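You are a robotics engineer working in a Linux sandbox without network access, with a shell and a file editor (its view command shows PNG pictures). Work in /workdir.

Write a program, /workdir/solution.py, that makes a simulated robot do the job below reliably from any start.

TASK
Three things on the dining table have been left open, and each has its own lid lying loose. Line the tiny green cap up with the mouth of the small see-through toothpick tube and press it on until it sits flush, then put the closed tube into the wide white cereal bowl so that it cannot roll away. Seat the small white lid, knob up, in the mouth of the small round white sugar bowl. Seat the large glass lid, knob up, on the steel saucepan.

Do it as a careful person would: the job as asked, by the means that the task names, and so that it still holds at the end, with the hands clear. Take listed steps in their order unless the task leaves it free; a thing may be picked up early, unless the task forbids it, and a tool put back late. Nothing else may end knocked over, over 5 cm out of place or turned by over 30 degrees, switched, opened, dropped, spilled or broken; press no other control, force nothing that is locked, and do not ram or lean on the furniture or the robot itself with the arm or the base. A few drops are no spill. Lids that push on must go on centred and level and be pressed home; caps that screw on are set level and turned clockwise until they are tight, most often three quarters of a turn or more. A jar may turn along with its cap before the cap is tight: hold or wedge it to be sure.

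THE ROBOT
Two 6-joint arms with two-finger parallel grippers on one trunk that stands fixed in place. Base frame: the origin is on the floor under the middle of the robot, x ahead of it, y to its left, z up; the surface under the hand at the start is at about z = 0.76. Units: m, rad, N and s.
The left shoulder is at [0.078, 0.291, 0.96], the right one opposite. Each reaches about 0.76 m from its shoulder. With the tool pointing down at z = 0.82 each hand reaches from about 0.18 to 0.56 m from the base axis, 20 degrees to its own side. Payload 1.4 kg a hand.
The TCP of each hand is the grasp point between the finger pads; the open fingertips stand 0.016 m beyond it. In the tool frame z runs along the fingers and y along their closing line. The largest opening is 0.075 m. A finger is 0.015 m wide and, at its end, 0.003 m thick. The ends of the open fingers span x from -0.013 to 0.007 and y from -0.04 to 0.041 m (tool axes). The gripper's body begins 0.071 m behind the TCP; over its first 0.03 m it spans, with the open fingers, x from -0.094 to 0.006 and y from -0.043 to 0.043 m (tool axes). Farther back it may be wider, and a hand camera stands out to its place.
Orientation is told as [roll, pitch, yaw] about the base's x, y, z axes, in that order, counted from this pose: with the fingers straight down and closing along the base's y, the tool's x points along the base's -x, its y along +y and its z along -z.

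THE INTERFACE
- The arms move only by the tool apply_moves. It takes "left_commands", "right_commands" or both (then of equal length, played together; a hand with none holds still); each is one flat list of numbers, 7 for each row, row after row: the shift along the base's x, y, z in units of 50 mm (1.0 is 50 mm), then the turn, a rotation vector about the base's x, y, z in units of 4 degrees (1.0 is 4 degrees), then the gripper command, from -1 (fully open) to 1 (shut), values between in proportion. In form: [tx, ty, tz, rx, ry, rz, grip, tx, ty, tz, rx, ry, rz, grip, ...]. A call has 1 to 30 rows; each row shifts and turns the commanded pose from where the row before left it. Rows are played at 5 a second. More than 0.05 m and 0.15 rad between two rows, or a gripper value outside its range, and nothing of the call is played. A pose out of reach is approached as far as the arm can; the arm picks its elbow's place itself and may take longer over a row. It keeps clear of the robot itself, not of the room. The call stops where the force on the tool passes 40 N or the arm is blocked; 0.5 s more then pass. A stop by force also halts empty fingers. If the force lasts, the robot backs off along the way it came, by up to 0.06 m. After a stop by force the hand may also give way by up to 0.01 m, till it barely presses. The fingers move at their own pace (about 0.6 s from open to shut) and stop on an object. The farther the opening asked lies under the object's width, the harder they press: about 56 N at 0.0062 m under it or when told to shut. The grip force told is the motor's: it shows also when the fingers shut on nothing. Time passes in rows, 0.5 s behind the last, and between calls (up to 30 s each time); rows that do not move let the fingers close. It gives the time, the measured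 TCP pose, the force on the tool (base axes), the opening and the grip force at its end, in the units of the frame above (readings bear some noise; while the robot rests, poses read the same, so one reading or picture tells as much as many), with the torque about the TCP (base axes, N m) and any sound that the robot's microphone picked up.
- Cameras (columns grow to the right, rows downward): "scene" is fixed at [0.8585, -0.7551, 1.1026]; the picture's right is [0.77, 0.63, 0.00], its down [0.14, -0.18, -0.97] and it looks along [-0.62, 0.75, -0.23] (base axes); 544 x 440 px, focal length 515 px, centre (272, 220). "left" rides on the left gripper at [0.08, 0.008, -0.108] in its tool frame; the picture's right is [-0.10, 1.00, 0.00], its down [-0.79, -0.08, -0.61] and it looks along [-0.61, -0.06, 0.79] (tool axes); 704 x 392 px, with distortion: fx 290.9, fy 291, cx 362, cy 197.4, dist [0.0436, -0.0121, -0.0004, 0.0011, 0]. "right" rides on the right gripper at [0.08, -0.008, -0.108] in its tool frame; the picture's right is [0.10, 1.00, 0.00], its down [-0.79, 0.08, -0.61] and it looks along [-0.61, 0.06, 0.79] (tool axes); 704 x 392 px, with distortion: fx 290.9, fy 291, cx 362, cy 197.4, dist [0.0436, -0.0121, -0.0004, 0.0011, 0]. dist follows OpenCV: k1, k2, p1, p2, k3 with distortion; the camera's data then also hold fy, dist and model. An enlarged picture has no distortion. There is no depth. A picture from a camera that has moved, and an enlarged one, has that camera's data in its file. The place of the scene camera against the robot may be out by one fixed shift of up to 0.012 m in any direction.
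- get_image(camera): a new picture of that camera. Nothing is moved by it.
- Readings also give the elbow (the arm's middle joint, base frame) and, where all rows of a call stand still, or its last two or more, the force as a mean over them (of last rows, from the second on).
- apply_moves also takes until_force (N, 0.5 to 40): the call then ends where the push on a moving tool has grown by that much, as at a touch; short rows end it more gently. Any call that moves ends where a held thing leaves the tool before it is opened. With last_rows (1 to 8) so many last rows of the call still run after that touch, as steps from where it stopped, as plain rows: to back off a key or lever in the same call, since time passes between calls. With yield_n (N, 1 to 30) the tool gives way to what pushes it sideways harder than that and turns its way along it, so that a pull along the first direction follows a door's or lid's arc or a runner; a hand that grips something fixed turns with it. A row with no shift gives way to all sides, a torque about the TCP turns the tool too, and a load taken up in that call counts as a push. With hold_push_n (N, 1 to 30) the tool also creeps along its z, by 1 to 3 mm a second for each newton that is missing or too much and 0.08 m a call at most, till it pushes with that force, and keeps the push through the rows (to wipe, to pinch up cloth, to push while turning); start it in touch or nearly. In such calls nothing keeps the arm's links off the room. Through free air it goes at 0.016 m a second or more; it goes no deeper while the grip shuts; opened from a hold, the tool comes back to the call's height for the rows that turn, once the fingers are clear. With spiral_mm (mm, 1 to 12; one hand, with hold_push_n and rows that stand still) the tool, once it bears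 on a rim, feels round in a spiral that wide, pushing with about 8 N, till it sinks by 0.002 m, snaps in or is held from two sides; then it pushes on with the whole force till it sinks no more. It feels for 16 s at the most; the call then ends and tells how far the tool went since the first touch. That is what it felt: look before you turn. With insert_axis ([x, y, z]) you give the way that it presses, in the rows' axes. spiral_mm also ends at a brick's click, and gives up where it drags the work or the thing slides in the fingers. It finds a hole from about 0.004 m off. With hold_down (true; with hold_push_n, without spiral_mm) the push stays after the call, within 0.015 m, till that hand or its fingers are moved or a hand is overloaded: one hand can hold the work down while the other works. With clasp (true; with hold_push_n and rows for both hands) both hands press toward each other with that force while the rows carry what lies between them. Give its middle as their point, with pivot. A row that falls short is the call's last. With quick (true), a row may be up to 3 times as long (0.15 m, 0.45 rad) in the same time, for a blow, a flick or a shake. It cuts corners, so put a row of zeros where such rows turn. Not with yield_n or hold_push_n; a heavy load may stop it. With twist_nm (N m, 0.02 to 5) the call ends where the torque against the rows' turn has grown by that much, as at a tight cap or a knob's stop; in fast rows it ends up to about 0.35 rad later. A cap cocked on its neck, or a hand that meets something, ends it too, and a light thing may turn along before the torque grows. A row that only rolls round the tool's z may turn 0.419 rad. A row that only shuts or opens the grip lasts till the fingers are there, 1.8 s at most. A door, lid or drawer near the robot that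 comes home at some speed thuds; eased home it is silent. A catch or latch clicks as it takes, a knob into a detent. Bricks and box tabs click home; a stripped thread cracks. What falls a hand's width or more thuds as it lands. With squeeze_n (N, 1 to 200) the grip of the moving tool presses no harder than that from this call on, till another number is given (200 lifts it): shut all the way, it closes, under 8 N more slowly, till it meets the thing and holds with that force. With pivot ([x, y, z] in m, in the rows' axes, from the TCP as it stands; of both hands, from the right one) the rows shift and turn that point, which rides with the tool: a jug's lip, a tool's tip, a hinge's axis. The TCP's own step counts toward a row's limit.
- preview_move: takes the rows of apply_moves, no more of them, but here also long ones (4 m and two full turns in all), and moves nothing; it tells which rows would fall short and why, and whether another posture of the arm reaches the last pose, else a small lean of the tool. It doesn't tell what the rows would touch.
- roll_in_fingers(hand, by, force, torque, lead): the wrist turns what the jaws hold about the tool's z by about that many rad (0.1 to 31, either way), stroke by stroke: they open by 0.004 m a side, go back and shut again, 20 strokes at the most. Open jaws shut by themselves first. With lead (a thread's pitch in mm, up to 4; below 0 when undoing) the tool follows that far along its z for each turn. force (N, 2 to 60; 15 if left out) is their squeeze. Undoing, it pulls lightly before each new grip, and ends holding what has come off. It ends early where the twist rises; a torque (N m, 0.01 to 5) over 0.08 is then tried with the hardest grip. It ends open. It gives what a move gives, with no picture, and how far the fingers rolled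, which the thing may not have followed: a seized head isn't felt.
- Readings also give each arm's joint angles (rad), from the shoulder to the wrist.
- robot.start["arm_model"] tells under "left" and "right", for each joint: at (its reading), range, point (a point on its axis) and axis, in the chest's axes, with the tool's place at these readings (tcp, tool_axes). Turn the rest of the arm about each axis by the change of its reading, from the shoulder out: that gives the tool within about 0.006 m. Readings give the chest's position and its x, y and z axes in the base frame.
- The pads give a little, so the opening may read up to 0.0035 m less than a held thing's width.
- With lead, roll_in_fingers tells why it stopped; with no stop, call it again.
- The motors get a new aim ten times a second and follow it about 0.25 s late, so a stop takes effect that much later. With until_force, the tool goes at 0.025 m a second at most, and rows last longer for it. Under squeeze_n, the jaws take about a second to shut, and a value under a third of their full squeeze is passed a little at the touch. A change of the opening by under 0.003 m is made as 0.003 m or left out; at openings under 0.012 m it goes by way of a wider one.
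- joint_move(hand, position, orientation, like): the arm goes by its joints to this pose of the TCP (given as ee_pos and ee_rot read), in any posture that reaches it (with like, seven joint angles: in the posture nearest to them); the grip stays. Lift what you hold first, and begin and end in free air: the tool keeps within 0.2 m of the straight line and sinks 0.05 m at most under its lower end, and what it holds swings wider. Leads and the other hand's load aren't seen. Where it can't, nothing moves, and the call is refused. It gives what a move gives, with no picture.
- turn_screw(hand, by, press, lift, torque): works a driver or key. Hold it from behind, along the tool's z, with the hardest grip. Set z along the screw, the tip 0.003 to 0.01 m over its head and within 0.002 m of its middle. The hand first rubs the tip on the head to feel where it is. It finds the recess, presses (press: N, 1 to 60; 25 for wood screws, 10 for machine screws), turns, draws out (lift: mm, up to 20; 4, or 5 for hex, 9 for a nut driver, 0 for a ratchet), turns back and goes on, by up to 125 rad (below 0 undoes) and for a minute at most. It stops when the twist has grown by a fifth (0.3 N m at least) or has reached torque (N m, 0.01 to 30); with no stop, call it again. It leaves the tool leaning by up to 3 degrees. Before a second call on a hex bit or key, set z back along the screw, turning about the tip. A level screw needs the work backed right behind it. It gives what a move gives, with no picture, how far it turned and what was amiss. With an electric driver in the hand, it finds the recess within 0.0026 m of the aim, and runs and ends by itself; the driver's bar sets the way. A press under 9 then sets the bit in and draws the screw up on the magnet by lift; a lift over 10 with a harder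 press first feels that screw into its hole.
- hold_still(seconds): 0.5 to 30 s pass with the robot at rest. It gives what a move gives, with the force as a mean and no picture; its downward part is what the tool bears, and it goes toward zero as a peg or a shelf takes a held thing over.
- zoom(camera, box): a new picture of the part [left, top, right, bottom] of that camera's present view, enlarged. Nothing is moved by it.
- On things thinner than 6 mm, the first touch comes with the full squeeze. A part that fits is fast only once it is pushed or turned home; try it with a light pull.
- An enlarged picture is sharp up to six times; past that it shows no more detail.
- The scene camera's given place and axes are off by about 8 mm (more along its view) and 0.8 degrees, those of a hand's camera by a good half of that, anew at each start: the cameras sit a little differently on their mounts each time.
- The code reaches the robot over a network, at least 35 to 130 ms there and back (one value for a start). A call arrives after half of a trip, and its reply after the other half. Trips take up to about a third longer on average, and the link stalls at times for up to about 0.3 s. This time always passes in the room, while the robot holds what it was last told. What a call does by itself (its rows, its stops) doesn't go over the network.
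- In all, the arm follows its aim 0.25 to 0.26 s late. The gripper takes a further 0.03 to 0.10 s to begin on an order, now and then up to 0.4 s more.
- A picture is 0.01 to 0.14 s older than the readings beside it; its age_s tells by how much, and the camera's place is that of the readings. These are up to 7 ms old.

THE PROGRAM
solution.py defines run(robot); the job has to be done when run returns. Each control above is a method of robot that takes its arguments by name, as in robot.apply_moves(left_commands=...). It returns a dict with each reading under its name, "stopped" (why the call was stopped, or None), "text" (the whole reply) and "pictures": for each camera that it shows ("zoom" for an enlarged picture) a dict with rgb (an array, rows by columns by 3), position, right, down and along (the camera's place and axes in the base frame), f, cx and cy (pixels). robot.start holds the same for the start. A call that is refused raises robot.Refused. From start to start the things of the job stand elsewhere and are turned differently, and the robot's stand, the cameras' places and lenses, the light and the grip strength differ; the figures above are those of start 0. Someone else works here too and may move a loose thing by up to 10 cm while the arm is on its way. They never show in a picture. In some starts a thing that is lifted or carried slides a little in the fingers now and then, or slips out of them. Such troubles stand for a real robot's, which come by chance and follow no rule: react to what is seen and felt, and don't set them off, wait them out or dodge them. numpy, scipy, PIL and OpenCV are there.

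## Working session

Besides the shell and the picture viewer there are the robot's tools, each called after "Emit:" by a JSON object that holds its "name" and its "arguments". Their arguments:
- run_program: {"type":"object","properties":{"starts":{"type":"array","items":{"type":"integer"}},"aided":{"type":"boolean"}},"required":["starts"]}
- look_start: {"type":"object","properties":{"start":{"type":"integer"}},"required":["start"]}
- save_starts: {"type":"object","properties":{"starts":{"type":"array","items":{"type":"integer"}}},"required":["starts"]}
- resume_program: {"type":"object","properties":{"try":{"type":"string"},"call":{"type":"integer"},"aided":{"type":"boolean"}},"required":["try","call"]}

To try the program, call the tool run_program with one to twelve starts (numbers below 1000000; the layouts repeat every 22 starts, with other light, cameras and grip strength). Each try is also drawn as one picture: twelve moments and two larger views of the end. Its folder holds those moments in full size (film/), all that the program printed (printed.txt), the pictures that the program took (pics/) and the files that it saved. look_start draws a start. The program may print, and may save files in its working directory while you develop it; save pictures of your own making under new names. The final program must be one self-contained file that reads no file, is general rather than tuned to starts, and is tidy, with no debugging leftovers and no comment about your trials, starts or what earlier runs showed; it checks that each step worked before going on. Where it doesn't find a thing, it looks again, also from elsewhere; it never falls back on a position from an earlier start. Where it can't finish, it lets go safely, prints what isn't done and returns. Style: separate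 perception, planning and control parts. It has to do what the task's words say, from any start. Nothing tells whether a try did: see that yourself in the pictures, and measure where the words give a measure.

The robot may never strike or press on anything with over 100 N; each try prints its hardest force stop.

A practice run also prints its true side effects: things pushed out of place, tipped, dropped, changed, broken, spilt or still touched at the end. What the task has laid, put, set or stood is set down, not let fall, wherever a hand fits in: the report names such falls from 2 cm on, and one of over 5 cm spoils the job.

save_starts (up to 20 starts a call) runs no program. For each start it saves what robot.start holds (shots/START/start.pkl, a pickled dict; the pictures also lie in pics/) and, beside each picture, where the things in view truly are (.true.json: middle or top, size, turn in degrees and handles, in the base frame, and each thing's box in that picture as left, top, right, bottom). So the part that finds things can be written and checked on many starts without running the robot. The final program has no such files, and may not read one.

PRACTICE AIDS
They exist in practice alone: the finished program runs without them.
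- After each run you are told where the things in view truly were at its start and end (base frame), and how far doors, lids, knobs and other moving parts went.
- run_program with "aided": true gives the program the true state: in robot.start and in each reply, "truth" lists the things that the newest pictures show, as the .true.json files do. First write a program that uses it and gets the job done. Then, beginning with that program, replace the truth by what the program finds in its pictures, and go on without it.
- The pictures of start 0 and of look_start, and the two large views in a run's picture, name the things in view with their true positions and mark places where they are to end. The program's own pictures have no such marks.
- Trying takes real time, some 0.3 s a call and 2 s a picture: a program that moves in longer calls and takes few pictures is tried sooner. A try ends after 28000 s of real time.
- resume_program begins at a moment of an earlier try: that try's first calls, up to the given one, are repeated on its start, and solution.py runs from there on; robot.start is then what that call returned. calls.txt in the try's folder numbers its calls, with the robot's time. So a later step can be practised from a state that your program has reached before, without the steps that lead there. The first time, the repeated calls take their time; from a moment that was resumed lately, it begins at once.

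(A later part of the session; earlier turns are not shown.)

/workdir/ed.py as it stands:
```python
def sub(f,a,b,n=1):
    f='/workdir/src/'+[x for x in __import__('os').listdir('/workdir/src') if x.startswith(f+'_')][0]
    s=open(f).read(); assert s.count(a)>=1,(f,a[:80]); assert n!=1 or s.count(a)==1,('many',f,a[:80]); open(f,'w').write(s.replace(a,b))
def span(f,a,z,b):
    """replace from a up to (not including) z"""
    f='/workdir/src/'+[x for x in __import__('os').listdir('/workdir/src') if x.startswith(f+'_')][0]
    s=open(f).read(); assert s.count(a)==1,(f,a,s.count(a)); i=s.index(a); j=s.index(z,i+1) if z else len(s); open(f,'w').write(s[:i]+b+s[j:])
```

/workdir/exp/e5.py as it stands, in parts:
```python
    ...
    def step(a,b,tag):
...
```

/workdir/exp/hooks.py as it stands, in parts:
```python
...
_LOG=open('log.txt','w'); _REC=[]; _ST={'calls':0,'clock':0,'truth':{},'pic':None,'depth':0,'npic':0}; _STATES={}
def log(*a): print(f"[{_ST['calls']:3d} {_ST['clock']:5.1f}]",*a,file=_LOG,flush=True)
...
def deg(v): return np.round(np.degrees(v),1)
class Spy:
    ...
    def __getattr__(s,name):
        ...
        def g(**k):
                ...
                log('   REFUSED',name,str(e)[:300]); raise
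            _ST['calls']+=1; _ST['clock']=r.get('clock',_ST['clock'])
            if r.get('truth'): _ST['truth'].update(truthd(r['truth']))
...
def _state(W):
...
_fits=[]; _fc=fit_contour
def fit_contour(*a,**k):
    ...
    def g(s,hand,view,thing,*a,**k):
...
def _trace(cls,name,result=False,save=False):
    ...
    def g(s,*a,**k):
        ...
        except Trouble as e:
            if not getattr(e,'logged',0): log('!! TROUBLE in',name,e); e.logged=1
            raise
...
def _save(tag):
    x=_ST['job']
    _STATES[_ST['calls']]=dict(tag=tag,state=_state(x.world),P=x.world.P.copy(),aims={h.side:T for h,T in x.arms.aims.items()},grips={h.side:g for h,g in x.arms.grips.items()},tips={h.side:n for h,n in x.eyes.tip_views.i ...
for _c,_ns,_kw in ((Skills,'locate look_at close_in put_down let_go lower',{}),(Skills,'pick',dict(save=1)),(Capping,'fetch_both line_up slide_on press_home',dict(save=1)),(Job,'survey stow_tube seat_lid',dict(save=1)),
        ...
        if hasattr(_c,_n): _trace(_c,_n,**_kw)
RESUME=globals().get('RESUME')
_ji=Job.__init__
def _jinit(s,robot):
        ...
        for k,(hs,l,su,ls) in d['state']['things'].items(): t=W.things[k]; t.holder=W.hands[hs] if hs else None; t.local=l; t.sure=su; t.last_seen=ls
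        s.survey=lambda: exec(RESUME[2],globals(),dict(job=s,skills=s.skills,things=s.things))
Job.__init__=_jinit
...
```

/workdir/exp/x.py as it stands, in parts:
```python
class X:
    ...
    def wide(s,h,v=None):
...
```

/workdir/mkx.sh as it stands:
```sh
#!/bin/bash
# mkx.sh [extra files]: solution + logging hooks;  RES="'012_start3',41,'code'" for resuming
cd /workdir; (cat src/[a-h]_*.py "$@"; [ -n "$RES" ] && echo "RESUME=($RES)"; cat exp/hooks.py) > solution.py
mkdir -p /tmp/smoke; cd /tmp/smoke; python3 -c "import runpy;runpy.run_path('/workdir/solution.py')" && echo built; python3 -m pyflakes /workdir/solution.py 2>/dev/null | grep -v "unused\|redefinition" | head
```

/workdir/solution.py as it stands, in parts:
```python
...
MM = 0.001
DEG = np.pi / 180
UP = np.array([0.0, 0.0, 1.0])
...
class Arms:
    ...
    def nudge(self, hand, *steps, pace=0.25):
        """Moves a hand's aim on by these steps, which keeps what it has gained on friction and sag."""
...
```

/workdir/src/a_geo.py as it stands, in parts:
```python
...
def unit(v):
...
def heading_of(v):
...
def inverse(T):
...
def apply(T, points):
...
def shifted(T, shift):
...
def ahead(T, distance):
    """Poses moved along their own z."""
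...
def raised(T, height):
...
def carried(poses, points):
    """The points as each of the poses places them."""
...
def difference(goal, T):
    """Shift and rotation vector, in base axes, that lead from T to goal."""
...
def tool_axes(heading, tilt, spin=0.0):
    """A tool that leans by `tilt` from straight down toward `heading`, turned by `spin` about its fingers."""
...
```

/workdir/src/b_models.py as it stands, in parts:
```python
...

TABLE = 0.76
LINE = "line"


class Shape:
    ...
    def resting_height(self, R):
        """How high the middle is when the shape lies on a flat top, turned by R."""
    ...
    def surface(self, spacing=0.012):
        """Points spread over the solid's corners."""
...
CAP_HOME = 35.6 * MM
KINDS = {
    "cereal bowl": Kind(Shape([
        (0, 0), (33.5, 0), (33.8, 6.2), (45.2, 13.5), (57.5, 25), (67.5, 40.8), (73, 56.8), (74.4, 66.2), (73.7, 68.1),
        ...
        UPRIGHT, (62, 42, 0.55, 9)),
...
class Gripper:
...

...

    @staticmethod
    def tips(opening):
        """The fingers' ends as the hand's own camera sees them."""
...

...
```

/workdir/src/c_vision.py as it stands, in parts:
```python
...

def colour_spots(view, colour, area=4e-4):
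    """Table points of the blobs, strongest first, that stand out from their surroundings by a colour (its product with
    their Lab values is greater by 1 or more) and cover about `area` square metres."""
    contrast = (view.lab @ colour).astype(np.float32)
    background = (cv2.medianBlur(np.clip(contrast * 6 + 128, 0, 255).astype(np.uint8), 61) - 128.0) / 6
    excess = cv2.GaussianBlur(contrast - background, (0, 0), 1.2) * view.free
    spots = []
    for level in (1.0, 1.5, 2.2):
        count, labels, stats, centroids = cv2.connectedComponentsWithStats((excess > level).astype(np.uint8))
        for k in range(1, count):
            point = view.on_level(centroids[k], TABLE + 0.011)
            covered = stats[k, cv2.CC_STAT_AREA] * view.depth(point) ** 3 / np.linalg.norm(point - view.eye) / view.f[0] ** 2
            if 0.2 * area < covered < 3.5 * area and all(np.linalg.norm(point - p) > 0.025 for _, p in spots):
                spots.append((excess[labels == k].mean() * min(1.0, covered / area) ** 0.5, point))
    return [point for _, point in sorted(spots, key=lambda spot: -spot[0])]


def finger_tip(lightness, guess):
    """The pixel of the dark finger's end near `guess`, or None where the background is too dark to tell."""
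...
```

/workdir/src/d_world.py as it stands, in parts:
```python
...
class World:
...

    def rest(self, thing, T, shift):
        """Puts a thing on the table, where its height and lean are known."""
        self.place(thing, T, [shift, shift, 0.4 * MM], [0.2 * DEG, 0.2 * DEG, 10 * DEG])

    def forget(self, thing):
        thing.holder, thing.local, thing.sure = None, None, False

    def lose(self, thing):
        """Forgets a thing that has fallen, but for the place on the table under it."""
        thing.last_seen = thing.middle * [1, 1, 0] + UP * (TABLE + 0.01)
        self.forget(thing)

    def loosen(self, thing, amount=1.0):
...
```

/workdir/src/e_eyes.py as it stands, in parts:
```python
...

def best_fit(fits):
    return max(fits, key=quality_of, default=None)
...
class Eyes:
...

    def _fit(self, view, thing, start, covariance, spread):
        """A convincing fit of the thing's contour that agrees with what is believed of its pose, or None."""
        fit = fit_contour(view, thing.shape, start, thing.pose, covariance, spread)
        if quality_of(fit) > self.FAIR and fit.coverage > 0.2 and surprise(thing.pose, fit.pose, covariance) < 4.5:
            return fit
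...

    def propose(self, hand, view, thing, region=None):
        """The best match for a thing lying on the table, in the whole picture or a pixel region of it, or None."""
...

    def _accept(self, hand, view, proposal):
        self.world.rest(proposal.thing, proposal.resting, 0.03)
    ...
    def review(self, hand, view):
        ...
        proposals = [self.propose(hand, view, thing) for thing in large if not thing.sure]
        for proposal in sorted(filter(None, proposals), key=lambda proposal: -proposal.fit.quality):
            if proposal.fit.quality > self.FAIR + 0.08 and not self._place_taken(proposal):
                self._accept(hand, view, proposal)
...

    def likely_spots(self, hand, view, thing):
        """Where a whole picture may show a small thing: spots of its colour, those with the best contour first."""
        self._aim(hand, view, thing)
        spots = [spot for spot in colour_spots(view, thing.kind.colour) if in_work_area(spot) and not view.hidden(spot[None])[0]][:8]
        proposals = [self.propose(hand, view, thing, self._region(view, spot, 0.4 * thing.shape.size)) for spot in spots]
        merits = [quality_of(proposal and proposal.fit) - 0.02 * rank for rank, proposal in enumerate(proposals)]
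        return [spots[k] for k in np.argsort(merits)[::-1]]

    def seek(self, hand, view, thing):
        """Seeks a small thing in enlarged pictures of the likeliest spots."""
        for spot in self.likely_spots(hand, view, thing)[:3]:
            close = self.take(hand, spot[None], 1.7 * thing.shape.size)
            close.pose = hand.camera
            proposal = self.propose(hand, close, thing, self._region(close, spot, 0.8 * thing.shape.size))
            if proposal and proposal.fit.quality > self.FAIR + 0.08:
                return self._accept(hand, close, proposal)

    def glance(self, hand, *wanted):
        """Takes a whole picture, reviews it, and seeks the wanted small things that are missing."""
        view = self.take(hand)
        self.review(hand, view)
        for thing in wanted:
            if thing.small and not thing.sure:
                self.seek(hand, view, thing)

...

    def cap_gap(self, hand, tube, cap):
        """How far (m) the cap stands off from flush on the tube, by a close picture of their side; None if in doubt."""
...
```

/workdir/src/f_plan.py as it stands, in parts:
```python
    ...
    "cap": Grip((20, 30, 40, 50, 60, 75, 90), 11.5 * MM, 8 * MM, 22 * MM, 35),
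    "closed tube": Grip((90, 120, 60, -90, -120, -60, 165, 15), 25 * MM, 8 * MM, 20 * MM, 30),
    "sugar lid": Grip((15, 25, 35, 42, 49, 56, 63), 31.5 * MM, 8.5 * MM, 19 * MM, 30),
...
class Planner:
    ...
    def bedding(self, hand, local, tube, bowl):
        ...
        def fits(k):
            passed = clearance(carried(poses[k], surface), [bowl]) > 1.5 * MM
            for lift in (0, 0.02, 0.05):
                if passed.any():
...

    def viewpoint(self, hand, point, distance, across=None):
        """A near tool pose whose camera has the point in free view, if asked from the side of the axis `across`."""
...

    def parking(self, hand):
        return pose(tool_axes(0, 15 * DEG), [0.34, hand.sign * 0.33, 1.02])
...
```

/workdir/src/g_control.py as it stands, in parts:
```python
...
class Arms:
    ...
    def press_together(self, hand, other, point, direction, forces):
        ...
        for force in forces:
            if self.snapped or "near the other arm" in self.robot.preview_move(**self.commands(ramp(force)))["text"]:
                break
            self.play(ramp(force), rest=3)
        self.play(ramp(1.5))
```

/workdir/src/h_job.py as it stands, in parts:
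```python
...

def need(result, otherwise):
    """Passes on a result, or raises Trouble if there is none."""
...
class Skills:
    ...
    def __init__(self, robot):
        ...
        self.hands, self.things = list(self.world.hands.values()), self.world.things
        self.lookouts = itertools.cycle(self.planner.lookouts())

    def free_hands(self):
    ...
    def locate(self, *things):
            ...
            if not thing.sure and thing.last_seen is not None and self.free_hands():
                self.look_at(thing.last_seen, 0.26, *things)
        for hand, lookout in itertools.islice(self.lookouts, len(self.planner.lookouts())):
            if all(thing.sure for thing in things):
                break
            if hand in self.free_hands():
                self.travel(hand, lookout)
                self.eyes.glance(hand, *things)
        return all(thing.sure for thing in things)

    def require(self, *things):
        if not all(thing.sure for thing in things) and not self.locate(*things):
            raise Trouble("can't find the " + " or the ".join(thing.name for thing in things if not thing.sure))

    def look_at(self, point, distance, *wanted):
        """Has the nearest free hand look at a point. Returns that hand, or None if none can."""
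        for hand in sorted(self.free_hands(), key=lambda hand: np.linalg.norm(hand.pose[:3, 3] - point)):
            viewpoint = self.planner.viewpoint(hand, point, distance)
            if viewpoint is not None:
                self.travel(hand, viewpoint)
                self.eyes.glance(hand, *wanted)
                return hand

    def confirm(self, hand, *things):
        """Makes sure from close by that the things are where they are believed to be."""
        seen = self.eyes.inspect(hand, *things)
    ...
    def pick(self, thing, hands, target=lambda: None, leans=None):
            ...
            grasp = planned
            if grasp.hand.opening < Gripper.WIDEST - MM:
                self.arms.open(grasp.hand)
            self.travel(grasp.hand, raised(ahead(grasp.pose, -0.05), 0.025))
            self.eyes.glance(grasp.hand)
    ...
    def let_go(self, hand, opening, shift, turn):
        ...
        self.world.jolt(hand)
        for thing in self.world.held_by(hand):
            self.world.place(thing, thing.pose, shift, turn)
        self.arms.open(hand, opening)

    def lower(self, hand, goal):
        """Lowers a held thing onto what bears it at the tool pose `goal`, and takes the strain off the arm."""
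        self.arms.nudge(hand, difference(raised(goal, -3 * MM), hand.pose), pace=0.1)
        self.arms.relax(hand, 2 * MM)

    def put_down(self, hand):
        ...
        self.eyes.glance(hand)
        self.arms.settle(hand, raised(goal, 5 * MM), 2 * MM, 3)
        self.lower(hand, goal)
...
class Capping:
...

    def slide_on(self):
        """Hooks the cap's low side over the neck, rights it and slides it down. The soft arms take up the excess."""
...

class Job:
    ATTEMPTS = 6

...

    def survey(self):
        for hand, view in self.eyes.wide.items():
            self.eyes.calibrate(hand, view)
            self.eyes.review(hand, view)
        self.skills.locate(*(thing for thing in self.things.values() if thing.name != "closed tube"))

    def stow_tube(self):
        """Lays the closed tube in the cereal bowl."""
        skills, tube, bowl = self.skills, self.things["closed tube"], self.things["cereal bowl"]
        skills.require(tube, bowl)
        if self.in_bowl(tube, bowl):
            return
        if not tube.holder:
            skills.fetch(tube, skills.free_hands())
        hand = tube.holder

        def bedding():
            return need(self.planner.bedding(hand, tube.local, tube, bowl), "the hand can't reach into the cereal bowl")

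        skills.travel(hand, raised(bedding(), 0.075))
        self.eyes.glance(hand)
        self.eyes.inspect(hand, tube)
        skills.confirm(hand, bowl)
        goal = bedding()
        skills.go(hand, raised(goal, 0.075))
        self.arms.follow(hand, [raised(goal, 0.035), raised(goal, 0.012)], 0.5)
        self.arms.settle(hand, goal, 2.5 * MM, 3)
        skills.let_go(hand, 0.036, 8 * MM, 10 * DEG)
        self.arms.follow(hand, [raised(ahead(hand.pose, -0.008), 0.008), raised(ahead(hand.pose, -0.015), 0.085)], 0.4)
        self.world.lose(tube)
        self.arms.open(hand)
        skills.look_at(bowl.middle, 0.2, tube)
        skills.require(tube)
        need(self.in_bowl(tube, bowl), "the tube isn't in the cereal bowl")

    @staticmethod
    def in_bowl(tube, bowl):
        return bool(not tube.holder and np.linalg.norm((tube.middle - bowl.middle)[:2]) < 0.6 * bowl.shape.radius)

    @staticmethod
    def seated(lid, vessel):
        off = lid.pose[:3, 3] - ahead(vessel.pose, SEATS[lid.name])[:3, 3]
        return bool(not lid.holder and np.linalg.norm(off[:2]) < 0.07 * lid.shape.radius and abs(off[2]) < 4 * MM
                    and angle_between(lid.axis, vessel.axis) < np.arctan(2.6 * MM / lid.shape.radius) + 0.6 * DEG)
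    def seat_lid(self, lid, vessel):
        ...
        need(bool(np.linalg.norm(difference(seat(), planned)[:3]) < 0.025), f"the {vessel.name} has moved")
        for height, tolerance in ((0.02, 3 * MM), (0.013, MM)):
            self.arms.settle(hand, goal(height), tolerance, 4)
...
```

```bash
cd /workdir; python3 - <<'E'
exec(open('/workdir/ed.py').read())
# ---- control
sub('g','''            if self.snapped or "near the other arm" in self.robot.preview_move(**self.commands(ramp(force)))["text"]:
                break
            self.play(ramp(force), rest=3)
''','''            if "near the other arm" in self.robot.preview_move(**self.commands(ramp(force)))["text"]:
                break
            self.play(ramp(force), rest=3)
            if self.snapped:
                break
''')
# ---- models
sub('b','TABLE = 0.76\n','TABLE = 0.76\nVESSEL_FLOOR = 7.5 * MM\nVESSELS = ("cereal bowl", "sugar bowl", "saucepan")\n')
# ---- vision
span('c','def colour_spots','def finger_tip','''def colour_spots(view, colour, area=4e-4):
    """Pixels of the blobs, strongest first, that stand out from their surroundings by a colour (its product with their
    Lab values is greater by 1 or more) and would cover about `area` square metres on the table."""
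    contrast = (view.lab @ colour).astype(np.float32)
    background = (cv2.medianBlur(np.clip(contrast * 6 + 128, 0, 255).astype(np.uint8), 61) - 128.0) / 6
    excess = cv2.GaussianBlur(contrast - background, (0, 0), 1.2) * view.free
    spots = []
    for level in (1.0, 1.5, 2.2):
        count, labels, stats, centroids = cv2.connectedComponentsWithStats((excess > level).astype(np.uint8))
        for k in range(1, count):
            point = view.on_level(centroids[k], TABLE + 0.011)
            covered = stats[k, cv2.CC_STAT_AREA] * view.depth(point) ** 3 / np.linalg.norm(point - view.eye) / view.f[0] ** 2
            if 0.2 * area < covered < 3.5 * area and all(np.linalg.norm(point - other) > 0.025 for _, other, _ in spots):
                spots.append((excess[labels == k].mean() * min(1.0, covered / area) ** 0.5, point, centroids[k]))
    return [pixel for _, _, pixel in sorted(spots, key=lambda spot: -spot[0])]


''')
# ---- world
span('d','    def rest(self','    def forget','''    def rest(self, thing, T, shift):
        """Puts a thing on the table, where its height and lean are known, or less surely on a vessel's floor."""
        raised_by = apply(T, thing.shape.middle)[2] - thing.shape.resting_height(T[:3, :3]) - TABLE
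        height, lean = (0.4 * MM, 0.2 * DEG) if raised_by < 2 * MM else (2.5 * MM, 6 * DEG)
        self.place(thing, T, [shift, shift, height], [lean, lean, 10 * DEG])

    def floor_under(self, point):
        """The level on which a small thing would lie under a point."""
        vessels = [self.things[name] for name in VESSELS if self.things[name].known]
        return TABLE + VESSEL_FLOOR * any(np.linalg.norm((point - vessel.middle)[:2]) < 0.65 * vessel.shape.radius for vessel in vessels)

''')
sub('d','''        """Forgets a thing that has fallen, but for the place on the table under it."""
        thing.last_seen = thing.middle * [1, 1, 0] + UP * (TABLE + 0.01)''','''        """Forgets a thing that has fallen, but for the place under it."""
        thing.last_seen = thing.middle * [1, 1, 0] + UP * (self.floor_under(thing.middle) + 0.011)''')
s=open('src/d_world.py').read().rstrip('\n')+'\n\n\n'; open('src/d_world.py','w').write(s)
# ---- eyes
span('e','    def propose(self','    def _accept','''    def propose(self, hand, view, thing, region=None, floor=TABLE):
        """The best match for a thing lying on a level, in the whole picture or a pixel region of it, or None."""
        shape, found = thing.shape, []
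        before = thing.holder, thing.local, thing.sure, self.world.P.copy()
        self._aim(hand, view, thing)
        region = np.r_[0, 0, view.valid.shape[::-1]] if region is None else region
        scales = (0.92, 1, 1.08) if self.world.tilt_error(hand) > 1.5 * DEG else (1,)

        def consider(start, spread):
            middle = view.on_level(view.project(apply(start, shape.middle)), floor + shape.resting_height(start[:3, :3]))
            resting = pose(start[:3, :3], middle - start[:3, :3] @ shape.middle)
            self.world.rest(thing, resting, 0.03)
            fit = self._fit(view, thing, start, self.world.uncertainty(hand, thing), spread, 0.4)
            if fit and in_work_area(middle) and (thing.small or self._toned_right(view, thing, fit.pose)):
                found.append(Proposal(thing, resting, fit))

        for height, rests in itertools.groupby(thing.kind.rests, lambda R: round(shape.resting_height(R), 4)):
            rests = list(rests)
            place = functools.partial(view.on_level, z=floor + height)
            for start, blur in search_contour(view, shape, rests, region, place, scales, 6 if rests[1:] else 4):
                consider(start, 1.5 * blur)
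        if found:
            best = max(found, key=merit_of)
            middle = apply(best.fit.pose, shape.middle)
            for scale in (-0.08, -0.04, 0.04, 0.08):
                consider(shifted(best.resting, middle + scale * (middle - view.eye) - apply(best.resting, shape.middle)), 3)
        thing.holder, thing.local, thing.sure, self.world.P = before
        return max(found, key=merit_of, default=None)

''')
sub('e','''def best_fit(fits):''','''def merit_of(proposal):
    """A proposal's quality, marked down where little of the thing shows."""
    return proposal.fit.quality - 0.25 * max(0.8 - proposal.fit.coverage, 0) if proposal else 0.0


def best_fit(fits):''')
sub('e','def _fit(self, view, thing, start, covariance, spread):','def _fit(self, view, thing, start, covariance, spread, coverage=0.2):')
sub('e','fit.coverage > 0.2 and','fit.coverage > coverage and')
sub('e','''key=lambda proposal: -proposal.fit.quality):
            if proposal.fit.quality > self.FAIR + 0.08 and''','''key=merit_of, reverse=True):
            if merit_of(proposal) > self.FAIR + 0.08 and''')
span('e','    def likely_spots','    def glance','''    def likely_spots(self, hand, view, thing):
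        """Where a whole picture may show a small thing: the spots of its colour that lie in free view."""
        self._aim(hand, view, thing)
        spots = []
        for pixel in colour_spots(view, thing.kind.colour):
            floor = self.world.floor_under(view.on_level(pixel, TABLE + VESSEL_FLOOR + 0.011))
            spots.append(view.on_level(pixel, floor + 0.011))
        return [spot for spot in spots if in_work_area(spot) and not view.hidden(spot[None] + 0.008 * UP)[0]]

    def seek(self, hand, view, thing):
        """Seeks a small thing in enlarged pictures of the likeliest spots."""
        found = []
        for spot in self.likely_spots(hand, view, thing)[:5]:
            close = self.take(hand, spot[None], 1.7 * thing.shape.size)
            close.pose = hand.camera
            region = self._region(close, spot, 0.8 * thing.shape.size)
            found.append((close, self.propose(hand, close, thing, region, self.world.floor_under(spot))))
            if merit_of(found[-1][1]) > self.GOOD - 0.06:
                break
        close, proposal = max(found, key=lambda entry: merit_of(entry[1]), default=(None, None))
        if merit_of(proposal) > self.FAIR + 0.06:
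            self._accept(hand, close, proposal)

''')
span('e','    def cap_gap',None,'''    def cap_gap(self, hand, closed):
        """How far (m) the cap stands off from flush on the closed tube, by a close picture; None if in doubt."""
        view = self.take(hand, apply(closed.pose, closed.shape.surface()), 0.01)
        self._aim(hand, view, closed)
        cap, tube, expected = KINDS["cap"].shape, KINDS["tube"].shape, ahead(closed.pose, CAP_HOME)
        top = fit_contour(view, cap, expected, expected, variances(MM, 2 * DEG), 8)
        if quality_of(top) > self.FAIR:
            view.solids.append((cap, top.pose))
            home, covariance = ahead(top.pose, -CAP_HOME), variances(np.array([1.5, 1.5, 3]) * MM, 2.5 * DEG)
            body = best_fit([fit_contour(view, tube, ahead(home, -gap), home, covariance, 8) for gap in np.arange(0, 5) * MM])
            if quality_of(body) > self.FAIR:
                return (inverse(body.pose) @ top.pose)[2, 3] - CAP_HOME


''')
# ---- planner
sub('f','''            passed = clearance(carried(poses[k], surface), [bowl]) > 1.5 * MM
''','''            placed = carried(poses[k], surface)
            passed = (clearance(placed, [bowl]) > 1.5 * MM) & (placed[..., 2].min(axis=1) > TABLE + VESSEL_FLOOR)
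''')
sub('f','Grip((90, 120, 60, -90, -120, -60, 165, 15), 25 * MM, 8 * MM, 20 * MM, 30)','Grip((20, 35, 50, 65, 90, -90, 115, -115, -65), 46 * MM, 8 * MM, 22 * MM, 35)')
span('f','    def viewpoint(self','    def parking','''    def viewpoint(self, hand, point, distance, size):
        """A near tool pose whose camera has a thing of this size at the point in free view."""
        heading = heading_of(point[:2] - hand.kinematics.base)
        axes = np.array([tool_axes(heading + turn * DEG, tilt * DEG, spin * DEG) for turn in range(-90, 91, 15)
                         for tilt in range(0, 61, 10) for spin in range(-60, 61, 30)])
        sight = axes @ unit([-0.45, 0, 1])
        poses = np.array([pose(R, point - distance * way - R @ hand.mount[:3, 3]) for R, way in zip(axes, sight)])
        steps = np.array([difference(T, hand.pose) for T in poses])
        merits = -np.linalg.norm(steps[:, :3], axis=1) - 0.1 * np.linalg.norm(steps[:, 3:], axis=1) - 0.15 * sight[:, 2]
        merits[hand.margin(poses) < 0.03] = -np.inf

        def fits(k):
            lines = point - sight[k, None] * np.linspace(size, distance, 30)[:, None]
            return (self.room(poses[k], hand.opening) > 0.025) & (clearance(lines, self.standing()) > 0.012)

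        best = first_fitting(merits, fits)
        return None if best is None else poses[best]

    def lookouts(self):
        """Hands and tool poses whose cameras cover the table's work area between them."""
        views = [(0.38, 0.20, 1.04, -15, 20), (0.29, 0.28, 1.0, 0, 0), (0.47, 0.11, 1.0, -35, 20), (0.42, 0.33, 1.04, 5, 20),
                 (0.30, 0.12, 1.0, -20, 3), (0.52, 0.26, 1.02, -10, 30)]
        return [(hand, pose(tool_axes(hand.sign * heading * DEG, tilt * DEG), [x, hand.sign * y, z]))
                for x, y, z, heading, tilt in views for hand in self.world.hands.values()]

    def nearest_hand(self, thing):
        return min(self.world.hands.values(), key=lambda hand: np.linalg.norm(thing.middle[:2] - hand.kinematics.base))

''')
# ---- job
sub('h','''                self.look_at(thing.last_seen, 0.26, *things)''','''                self.look_at(thing, 0.26, *things)''')
span('h','    def require(self','    def confirm','''    def require(self, *things):
        if not self.locate(*things):
            raise Missing("can't find the " + " or the ".join(thing.name for thing in things if not thing.sure))

    def look_at(self, thing, distance, *wanted):
        """Has the nearest free hand look where a thing was last seen. Returns that hand, or None if none can."""
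        for hand in sorted(self.free_hands(), key=lambda hand: np.linalg.norm(hand.pose[:3, 3] - thing.last_seen)):
            viewpoint = self.planner.viewpoint(hand, thing.last_seen, distance, thing.shape.size + 0.02)
            if viewpoint is not None:
                self.arms.open(hand)
                self.travel(hand, viewpoint)
                self.eyes.glance(hand, *wanted)
                return hand

''')
sub('h','def need(result','''class Missing(Trouble):
    """A thing wasn't found from any of the lookouts."""


def need(result''')
sub('h','''            if hand in self.free_hands():
                self.travel(hand, lookout)''','''            if hand in self.free_hands():
                self.arms.open(hand)
                self.travel(hand, lookout)''')
sub('h','''            if grasp.hand.opening < Gripper.WIDEST - MM:
                self.arms.open(grasp.hand)
''','''            self.arms.open(grasp.hand)
''')
sub('h','''        for hand, lookout in itertools.islice(self.lookouts, len(self.planner.lookouts())):''','''        for hand, lookout in self.planner.lookouts():''')
sub('h','''        self.lookouts = itertools.cycle(self.planner.lookouts())\n''','')
sub('h','''        for thing in self.world.held_by(hand):
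            self.world.place(thing, thing.pose, shift, turn)
''','''        for thing in self.world.held_by(hand):
            self.world.place(thing, thing.pose, shift, turn)
            thing.last_seen = thing.middle
''')
sub('h','''        self.arms.nudge(hand, difference(raised(goal, -3 * MM), hand.pose), pace=0.1)
''','''        for height in (5, 1, -3):
            self.arms.creep(hand, [raised(goal, height * MM)], 0.1)
''')
sub('h','self.arms.settle(hand, raised(goal, 5 * MM), 2 * MM, 3)','self.arms.settle(hand, raised(goal, 10 * MM), 2 * MM, 3)')
span('h','    def slide_on(self','class Job','''    def withdraw(self, why):
        self.arms.follow(self.cap.holder, [shifted(self.cap.holder.pose, self.tube.axis * 0.04)], 0.25)
        raise Trouble(why)

    def slide_on(self):
        """Hooks the cap's low side over the neck, rights it and slides it down. The soft arms take up the excess."""
        hand = self.cap.holder
        stages = ((-3, -1.5, 1), (2.5, -4.5, 1), (2.5, -7, 0), (2, -17, 0))
        self.arms.creep(hand, [self.offer(x, z, tilt * self.TILT) for x, z, tilt in stages], 0.1)
        for _ in range(2):
            for thing in (self.tube, self.cap):
                self.world.loosen(thing, 0.15)
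            self.watch()
            rim = self.rim()
            if self.arms.snapped or np.linalg.norm(rim[:2]) < 2.5 and rim[2] < -9:
                return
            if np.linalg.norm(rim[:2]) > 2.5 or rim[2] > -3:
                break
            self.arms.creep(hand, [self.offer(0, -17, 0)], 0.1)
        self.withdraw("the cap didn't go over the neck")

    def press_home(self):
        """Presses the cap until it snaps. The cap's hand keeps the closed tube and looks whether the cap sits flush."""
        tube, cap, closed = self.tube, self.cap, self.closed
        hand, other, local = cap.holder, tube.holder, tube.local
        for forces in ((12, 15, 18, 21), (18,)):
            self.arms.press_together(hand, other, cap.middle, -tube.axis, forces)
            if not self.arms.snapped:
                self.withdraw("the cap won't go home")
            pressing, place = other.pose, ahead(cap.pose, -CAP_HOME)
            self.world.forget(tube)
            self.world.forget(cap)
            self.world.place(closed, place, MM, 2 * DEG, hand)
            self.arms.open(other, GRIPS["tube"].width + SPREAD)
            self.arms.follow(other, [ahead(pressing, -0.02), raised(ahead(pressing, -0.06), 0.01)], 0.4)
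            gap = self.eyes.cap_gap(hand, closed)
            if gap is None or gap < 1.2 * MM or len(forces) == 1:
                return
            self.world.place(cap, ahead(closed.pose, CAP_HOME), MM, 2 * DEG, hand)
            self.world.place(tube, ahead(closed.pose, -gap), MM, 2 * DEG, hand)
            self.world.forget(closed)
            self.skills.close_in(other, tube, local, pressing)

    def __call__(self):
        if not self.arms.snapped:
            self.world.forget(self.closed)
            self.fetch_both()
            self.line_up()
            self.slide_on()
        if self.tube.holder and self.cap.holder:
            self.press_home()


''')
span('h','    def survey(self','    @staticmethod\n    def in_bowl','''    def survey(self):
        for hand, view in self.eyes.wide.items():
            self.eyes.calibrate(hand, view)
            self.eyes.review(hand, view)
        self.arms.take_charge()
        self.skills.locate(*(thing for thing in self.things.values() if thing.name != "closed tube"))

    def stow_tube(self):
        """Caps the tube and lays it in the cereal bowl."""
        skills, tube, bowl = self.skills, self.things["closed tube"], self.things["cereal bowl"]
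        Capping(skills)()
        skills.require(tube, bowl)
        if self.in_bowl(tube, bowl):
            return
        nearest = self.planner.nearest_hand(bowl)
        if tube.holder and tube.holder is not nearest and self.planner.bedding(tube.holder, tube.local, tube, bowl) is None:
            skills.put_down(tube.holder)
        if not tube.holder:
            skills.fetch(tube, [nearest])
        hand = tube.holder

        def bedding():
            return need(self.planner.bedding(hand, tube.local, tube, bowl), "the hand can't reach into the cereal bowl")

        planned = bedding()
        skills.travel(hand, raised(planned, 0.075))
        self.eyes.glance(hand)
        self.eyes.inspect(hand, tube)
        skills.confirm(hand, bowl)
        goal = bedding()
        need(bool(np.linalg.norm(difference(goal, planned)[:3]) < 0.04), "the cereal bowl has moved")
        self.arms.follow(hand, [raised(goal, 0.06), raised(goal, 0.03), raised(goal, 0.012)], 0.5)
        self.arms.settle(hand, raised(goal, 8 * MM), 2.5 * MM, 2)
        skills.lower(hand, goal)
        skills.let_go(hand, 0.036, 8 * MM, 10 * DEG)
        self.arms.follow(hand, [raised(ahead(hand.pose, -0.008), 0.008), raised(ahead(hand.pose, -0.015), 0.085)], 0.4)
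        self.world.lose(tube)
        skills.require(tube)
        need(self.in_bowl(tube, bowl), "the tube isn't in the cereal bowl")

''')
sub('h','np.linalg.norm(off[:2]) < 0.07 * lid.shape.radius and','np.linalg.norm(off[:2]) < 0.012 and')
span('h','''        for height, tolerance in ((0.02''',None,'''        self.arms.follow(hand, [goal(0.018)], 0.5)
        skills.confirm(hand, lid, vessel)
        self.arms.settle(hand, goal(0.011), MM, 3)
        skills.confirm(hand, lid, vessel)
        self.arms.settle(hand, goal(0.009), MM, 3)
        skills.lower(hand, goal(0))
        skills.let_go(hand, GRIPS[lid.name].width + SPREAD, 4 * MM, 4 * DEG)
        self.arms.follow(hand, [raised(ahead(hand.pose, -0.02), 0.003), raised(ahead(hand.pose, -0.05), 0.035)], 0.4)
        skills.confirm(skills.look_at(lid, 0.2 + lid.shape.radius) or hand, lid)
        need(self.seated(lid, vessel), f"the {lid.name} doesn't sit right")

    def attempt(self, step, *things):
        """Tries a step until it works, and leaves the hands empty. Returns whether it worked."""
        patience = self.PATIENCE
        while patience > 0:
            try:
                step(*things)
                return True
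            except Trouble as trouble:
                print(f"Trouble: {trouble}")
                patience -= 4 if isinstance(trouble, Missing) else 1
        self.empty_hands()
        return False

    def empty_hands(self):
        for hand in self.skills.hands * 3:
            if self.world.held_by(hand):
                with contextlib.suppress(Trouble):
                    self.skills.put_down(hand)

    def run(self):
        things = self.things
        with contextlib.suppress(Trouble):
            self.survey()
        done = {"tube in the cereal bowl": self.attempt(self.stow_tube)}
        for lid, vessel in (("sugar lid", "sugar bowl"), ("glass lid", "saucepan")):
            done[f"{lid} on the {vessel}"] = self.attempt(self.seat_lid, things[lid], things[vessel])
        done["hands clear"] = self.attempt(self.skills.park)
        missing = [name for name, ok in {"cap on the tube": self.arms.snapped, **done}.items() if not ok]
        print("Not done: " + ", ".join(missing) if missing else "All done.")


def run(robot):
    Job(robot).run()
''')
sub('h','ATTEMPTS = 6','PATIENCE = 8')
s=open('exp/hooks.py').read()
s=s.replace("            _ST['calls']+=1;","            if _ST['clock']>globals().get('LIMIT',560) or _ST.get('troubles',0)>globals().get('TROUBLES',4): log('DEV LIMIT'); print('dev limit'); raise SystemExit\n            _ST['calls']+=1;")
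s=s.replace("log('!! TROUBLE in',name,e); e.logged=1","log('!! TROUBLE in',name,e); e.logged=1; _ST['troubles']=_ST.get('troubles',0)+(4 if isinstance(e,Missing) else 1)")
s=s.replace("sounds=list(x.arms.sounds)","snapped=x.arms.snapped").replace("        s.survey=lambda","        s.arms.snapped=d['snapped']\n        s.survey=lambda")
s=s.replace("RESUME=globals()","""_st=Arms.steer
def _steer(s,hand,path,keep): _ST['goal']=(hand,path[-1]); return _st(s,hand,path,keep)
Arms.steer=_steer
_nt=Arms.note
def _note(s,reply):
    _nt(s,reply); g=_ST.pop('goal',None)
    if g:
        e=difference(g[0].pose,g[1])
        if np.linalg.norm(e[:3])<0.03: _LOG.seek(_LOG.tell()-1); print(f" off {mm(e[:3])} {deg(np.linalg.norm(e[3:]))}",file=_LOG,flush=True)
Arms.note=_note
_cg=Eyes.cap_gap
def _capgap(s,hand,th):
    before=_state(s.world); _fits.clear(); r=_cg(s,hand,th); log(f'#{len(_REC)} gapfits',np.round([f.quality for f in _fits],2),[mm((inverse(f.pose)@_fits[0].pose)[2,3]).item() for f in _fits[1:]])
    _REC.append(dict(kind='gap',side=hand.side,pic=_ST['pic'],thing=th.name,ok=True,before=before,after=before,args=((),{}),truth=copy.deepcopy(_ST['truth']),tips={h.side:n for h,n in s.tip_views.items()},fit=None)); return r
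Eyes.cap_gap=_capgap
RESUME=globals()""",1)
# the gap wrapper has to sit inside the trace
open('exp/hooks.py','w').write(s)
E
./mkx.sh; python3 t21.py 0 2 17; grep -n "nudge\|\.sounds\|aim_for" src/[a-h]_*.py
```

```text
built
0 [530 -10] | r r0.552 lean120 h24 t30 gap4 | l r0.563 lean20 h39 t50 gap3 | r r0.552 lean20 h39 t50 gap3 1s
2 [580  40] | r r0.621 lean120 h24 t35 gap2 | l r0.582 lean20 h39 t50 gap3 | r r0.621 lean20 h39 t50 gap3 1s
17 [580 -10] | r r0.596 lean120 h24 t30 gap4 | l r0.605 lean20 h39 t45 gap3 | r r0.596 lean20 h39 t45 gap3 1s
src/d_world.py:148:        """Allows for a slide between the fingers, or a nudge on the table."""
src/e_eyes.py:113:        """Finds the thing about where it is believed to be, if need be after allowing for a slide or a nudge.
```

Emit:
{"name": "run_program", "arguments": {"starts": [17,0,1,3,5,2], "aided": true}}

```text
start 17: the program ran to its end; ended at 343 s after 182 calls; force stops 0; side effects: saucepan lid is still touched; picture: runs/014_start17/film.png
truly, at the start (base frame, m): sugar bowl lid middle [0.419, -0.182, 0.778], turned -77.0 degrees; sugar bowl middle [0.528, -0.304, 0.792], turned 19.0 degrees; toothpick tube middle [0.475, -0.001, 0.77], turned 90.0 degrees; cereal bowl middle [0.58, -0.01, 0.794], turned 90.0 degrees; saucepan lid middle [0.317, 0.33, 0.789], turned 124.0 degrees; saucepan middle [0.58, 0.313, 0.809], turned 90.0 degrees; lid middle [0.45, 0.09, 0.769], turned 90.0 degrees; lid middle [0.55, -0.755, 0.997], turned 90.0 degrees; orange flask middle [0.55, -0.755, 0.884], turned 90.0 degrees
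truly, at the end (base frame, m): sugar bowl lid middle [0.529, -0.304, 0.836], turned -161.0 degrees; sugar bowl middle [0.528, -0.304, 0.792], turned 19.0 degrees; toothpick tube middle [0.58, -0.011, 0.779], turned 61.0 degrees; cereal bowl middle [0.58, -0.01, 0.794], turned 90.0 degrees; saucepan lid middle [0.531, 0.352, 0.906], turned 66.0 degrees; saucepan middle [0.58, 0.313, 0.809], turned 90.0 degrees; red cloth middle [0.742, 0.551, 0.773], its own corners [[0.793, 0.42, 0.763], [0.819, 0.569, 0.766], [0.799, 0.642, 0.783], [0.684, 0.449, 0.781]], 51% lying open; lid middle [0.563, -0.001, 0.779], turned 61.0 degrees
Trouble: the saucepan isn't where it was
Trouble: the saucepan isn't where it was
Trouble: the saucepan isn't where it was
Trouble: the saucepan isn't where it was
Trouble: the glass lid isn't where it was
dev limit

start 0: the program ran to its end; ended at 333 s after 175 calls; force stops 0; side effects: saucepan lid is still touched; picture: runs/014_start0/film.png
truly, at the start (base frame, m): sugar bowl lid middle [0.385, -0.093, 0.778], turned 175.0 degrees; sugar bowl middle [0.589, -0.281, 0.792], turned 4.0 degrees; toothpick tube middle [0.425, -0.001, 0.77], turned 90.0 degrees; cereal bowl middle [0.53, -0.01, 0.794], turned 90.0 degrees; saucepan lid middle [0.327, 0.269, 0.789], turned 7.0 degrees; saucepan middle [0.53, 0.313, 0.809], turned 90.0 degrees; lid middle [0.4, 0.09, 0.769], turned 90.0 degrees; lid middle [0.5, -0.755, 0.997], turned 90.0 degrees; orange flask middle [0.5, -0.755, 0.884], turned 90.0 degrees
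truly, at the end (base frame, m): sugar bowl lid middle [0.589, -0.282, 0.836], turned 100.0 degrees; sugar bowl middle [0.589, -0.281, 0.792], turned 4.0 degrees; toothpick tube middle [0.534, -0.016, 0.793], turned 70.0 degrees; cereal bowl middle [0.53, -0.01, 0.794], turned 90.0 degrees; saucepan lid middle [0.486, 0.347, 0.905], turned 90.0 degrees; saucepan middle [0.53, 0.313, 0.809], turned 90.0 degrees; red cloth middle [0.692, 0.551, 0.773], its own corners [[0.743, 0.42, 0.763], [0.769, 0.569, 0.766], [0.748, 0.643, 0.783], [0.634, 0.449, 0.781]], 51% lying open; lid middle [0.534, -0.016, 0.813], turned 42.0 degrees
Trouble: the saucepan isn't where it was
Trouble: the saucepan isn't where it was
Trouble: the saucepan isn't where it was
Trouble: the saucepan isn't where it was
Trouble: the saucepan isn't where it was
dev limit

start 1: the program ran to its end; ended at 394 s after 208 calls; force stops 0; side effects: saucepan lid is still touched; picture: runs/014_start1/film.png
truly, at the start (base frame, m): sugar bowl lid middle [0.529, -0.14, 0.778], turned -9.0 degrees; sugar bowl middle [0.691, -0.2, 0.792], turned -160.0 degrees; toothpick tube middle [0.625, 0.0, 0.77], turned 90.0 degrees; cereal bowl middle [0.75, -0.031, 0.794], turned 95.0 degrees; saucepan lid middle [0.474, 0.249, 0.789], turned 32.0 degrees; saucepan middle [0.73, 0.314, 0.809], turned 90.0 degrees; lid middle [0.6, 0.09, 0.769], turned 90.0 degrees
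truly, at the end (base frame, m): sugar bowl lid middle [0.69, -0.2, 0.836], turned 14.0 degrees; sugar bowl middle [0.691, -0.2, 0.792], turned -160.0 degrees; toothpick tube middle [0.752, -0.03, 0.779], turned 67.0 degrees; cereal bowl middle [0.75, -0.031, 0.794], turned 95.0 degrees; saucepan lid middle [0.683, 0.348, 0.905], turned 5.0 degrees; saucepan middle [0.73, 0.314, 0.809], turned 90.0 degrees; red cloth middle [0.892, 0.551, 0.773], its own corners [[0.943, 0.421, 0.763], [0.969, 0.569, 0.766], [0.948, 0.643, 0.783], [0.834, 0.449, 0.781]], 51% lying open; lid middle [0.734, -0.022, 0.779], turned 66.0 degrees
Trouble: the saucepan isn't where it was
Trouble: the saucepan isn't where it was
Trouble: the saucepan isn't where it was
Trouble: the saucepan isn't where it was
Trouble: the saucepan isn't where it was
dev limit

start 3: the program ran to its end; ended at 210 s after 120 calls; force stops 0; side effects: none; picture: runs/014_start3/film.png
truly, at the start (base frame, m): sugar bowl lid middle [0.513, -0.09, 0.778], turned -104.0 degrees; sugar bowl middle [0.702, -0.194, 0.792], turned 102.0 degrees; toothpick tube middle [0.575, -0.001, 0.77], turned 90.0 degrees; cereal bowl middle [0.68, -0.01, 0.794], turned 90.0 degrees; saucepan lid middle [0.422, 0.258, 0.789], turned 86.0 degrees; saucepan middle [0.68, 0.313, 0.809], turned 90.0 degrees; lid middle [0.55, 0.09, 0.769], turned 90.0 degrees
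truly, at the end (base frame, m): sugar bowl lid middle [0.513, -0.09, 0.778], turned -104.0 degrees; sugar bowl middle [0.702, -0.194, 0.792], turned 102.0 degrees; toothpick tube middle [0.68, -0.008, 0.779], turned 62.0 degrees; cereal bowl middle [0.68, -0.01, 0.794], turned 90.0 degrees; saucepan lid middle [0.422, 0.258, 0.789], turned 86.0 degrees; saucepan middle [0.68, 0.313, 0.809], turned 90.0 degrees; lid middle [0.662, 0.002, 0.779], turned 62.0 degrees
Trouble: the cap didn't go over the neck
Trouble: row 13 steps farther than a row can; nothing moved
Trouble: row 13 steps farther than a row can; nothing moved
Trouble: row 13 steps farther than a row can; nothing moved
Trouble: row 13 steps farther than a row can; nothing moved
Trouble: row 13 steps farther than a row can; nothing moved
Trouble: row 13 steps farther than a row can; nothing moved
Trouble: row 13 steps farther than a row can; nothing moved
dev limit

start 5: the program ran to its end; ended at 319 s after 217 calls; force stops 0; side effects: pick tube is still touched; pick tube/cap is still touched; picture: runs/014_start5/film.png
truly, at the start (base frame, m): sugar bowl lid middle [0.437, -0.338, 0.778], turned 15.0 degrees; sugar bowl middle [0.661, -0.392, 0.792], turned -10.0 degrees; toothpick tube middle [0.525, -0.101, 0.77], turned 90.0 degrees; cereal bowl middle [0.648, -0.099, 0.794], turned -180.0 degrees; saucepan lid middle [0.372, 0.094, 0.789], turned 180.0 degrees; saucepan middle [0.63, 0.213, 0.809], turned 90.0 degrees; lid middle [0.5, -0.01, 0.769], turned 90.0 degrees
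truly, at the end (base frame, m): sugar bowl lid middle [0.437, -0.338, 0.778], turned 15.0 degrees; sugar bowl middle [0.661, -0.392, 0.792], turned -10.0 degrees; toothpick tube middle [0.451, -0.11, 0.815], turned 159.0 degrees; cereal bowl middle [0.648, -0.099, 0.794], turned -180.0 degrees; saucepan lid middle [0.372, 0.094, 0.789], turned 180.0 degrees; saucepan middle [0.63, 0.213, 0.809], turned 90.0 degrees; lid middle [0.46, 0.024, 0.866], turned 171.0 degrees; bag of snacks middle [0.904, -0.104, 0.792]
Trouble: the cap didn't go over the neck
Trouble: the cap didn't go over the neck
Trouble: the cap didn't go over the neck
Trouble: the cap didn't go over the neck
Trouble: the cap didn't go over the neck
dev limit

start 2: the program ran to its end; ended at 339 s after 183 calls; force stops 0; side effects: saucepan lid is still touched; picture: runs/014_start2/film.png
truly, at the start (base frame, m): sugar bowl lid middle [0.391, -0.123, 0.778], turned 54.0 degrees; sugar bowl middle [0.625, -0.208, 0.792], turned 174.0 degrees; toothpick tube middle [0.475, 0.049, 0.77], turned 90.0 degrees; cereal bowl middle [0.58, 0.04, 0.794], turned 90.0 degrees; saucepan lid middle [0.297, 0.252, 0.789], turned -171.0 degrees; saucepan middle [0.58, 0.363, 0.809], turned 90.0 degrees; lid middle [0.45, 0.14, 0.769], turned 90.0 degrees; lid middle [0.55, -0.705, 0.997], turned 90.0 degrees; orange flask middle [0.55, -0.705, 0.884], turned 90.0 degrees
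truly, at the end (base frame, m): sugar bowl lid middle [0.624, -0.208, 0.836], turned -21.0 degrees; sugar bowl middle [0.625, -0.208, 0.792], turned 174.0 degrees; toothpick tube middle [0.583, 0.038, 0.793], turned 123.0 degrees; cereal bowl middle [0.58, 0.04, 0.794], turned 90.0 degrees; saucepan lid middle [0.481, 0.357, 0.906], turned 139.0 degrees; saucepan middle [0.58, 0.363, 0.809], turned 90.0 degrees; lid middle [0.583, 0.038, 0.813], turned 102.0 degrees; red cloth middle [0.742, 0.601, 0.773], its own corners [[0.793, 0.47, 0.763], [0.819, 0.619, 0.766], [0.799, 0.692, 0.783], [0.684, 0.499, 0.781]], 51% lying open
Trouble: the saucepan isn't where it was
Trouble: the saucepan isn't where it was
Trouble: the saucepan isn't where it was
Trouble: the saucepan isn't where it was
Trouble: the saucepan isn't where it was
dev limit
```

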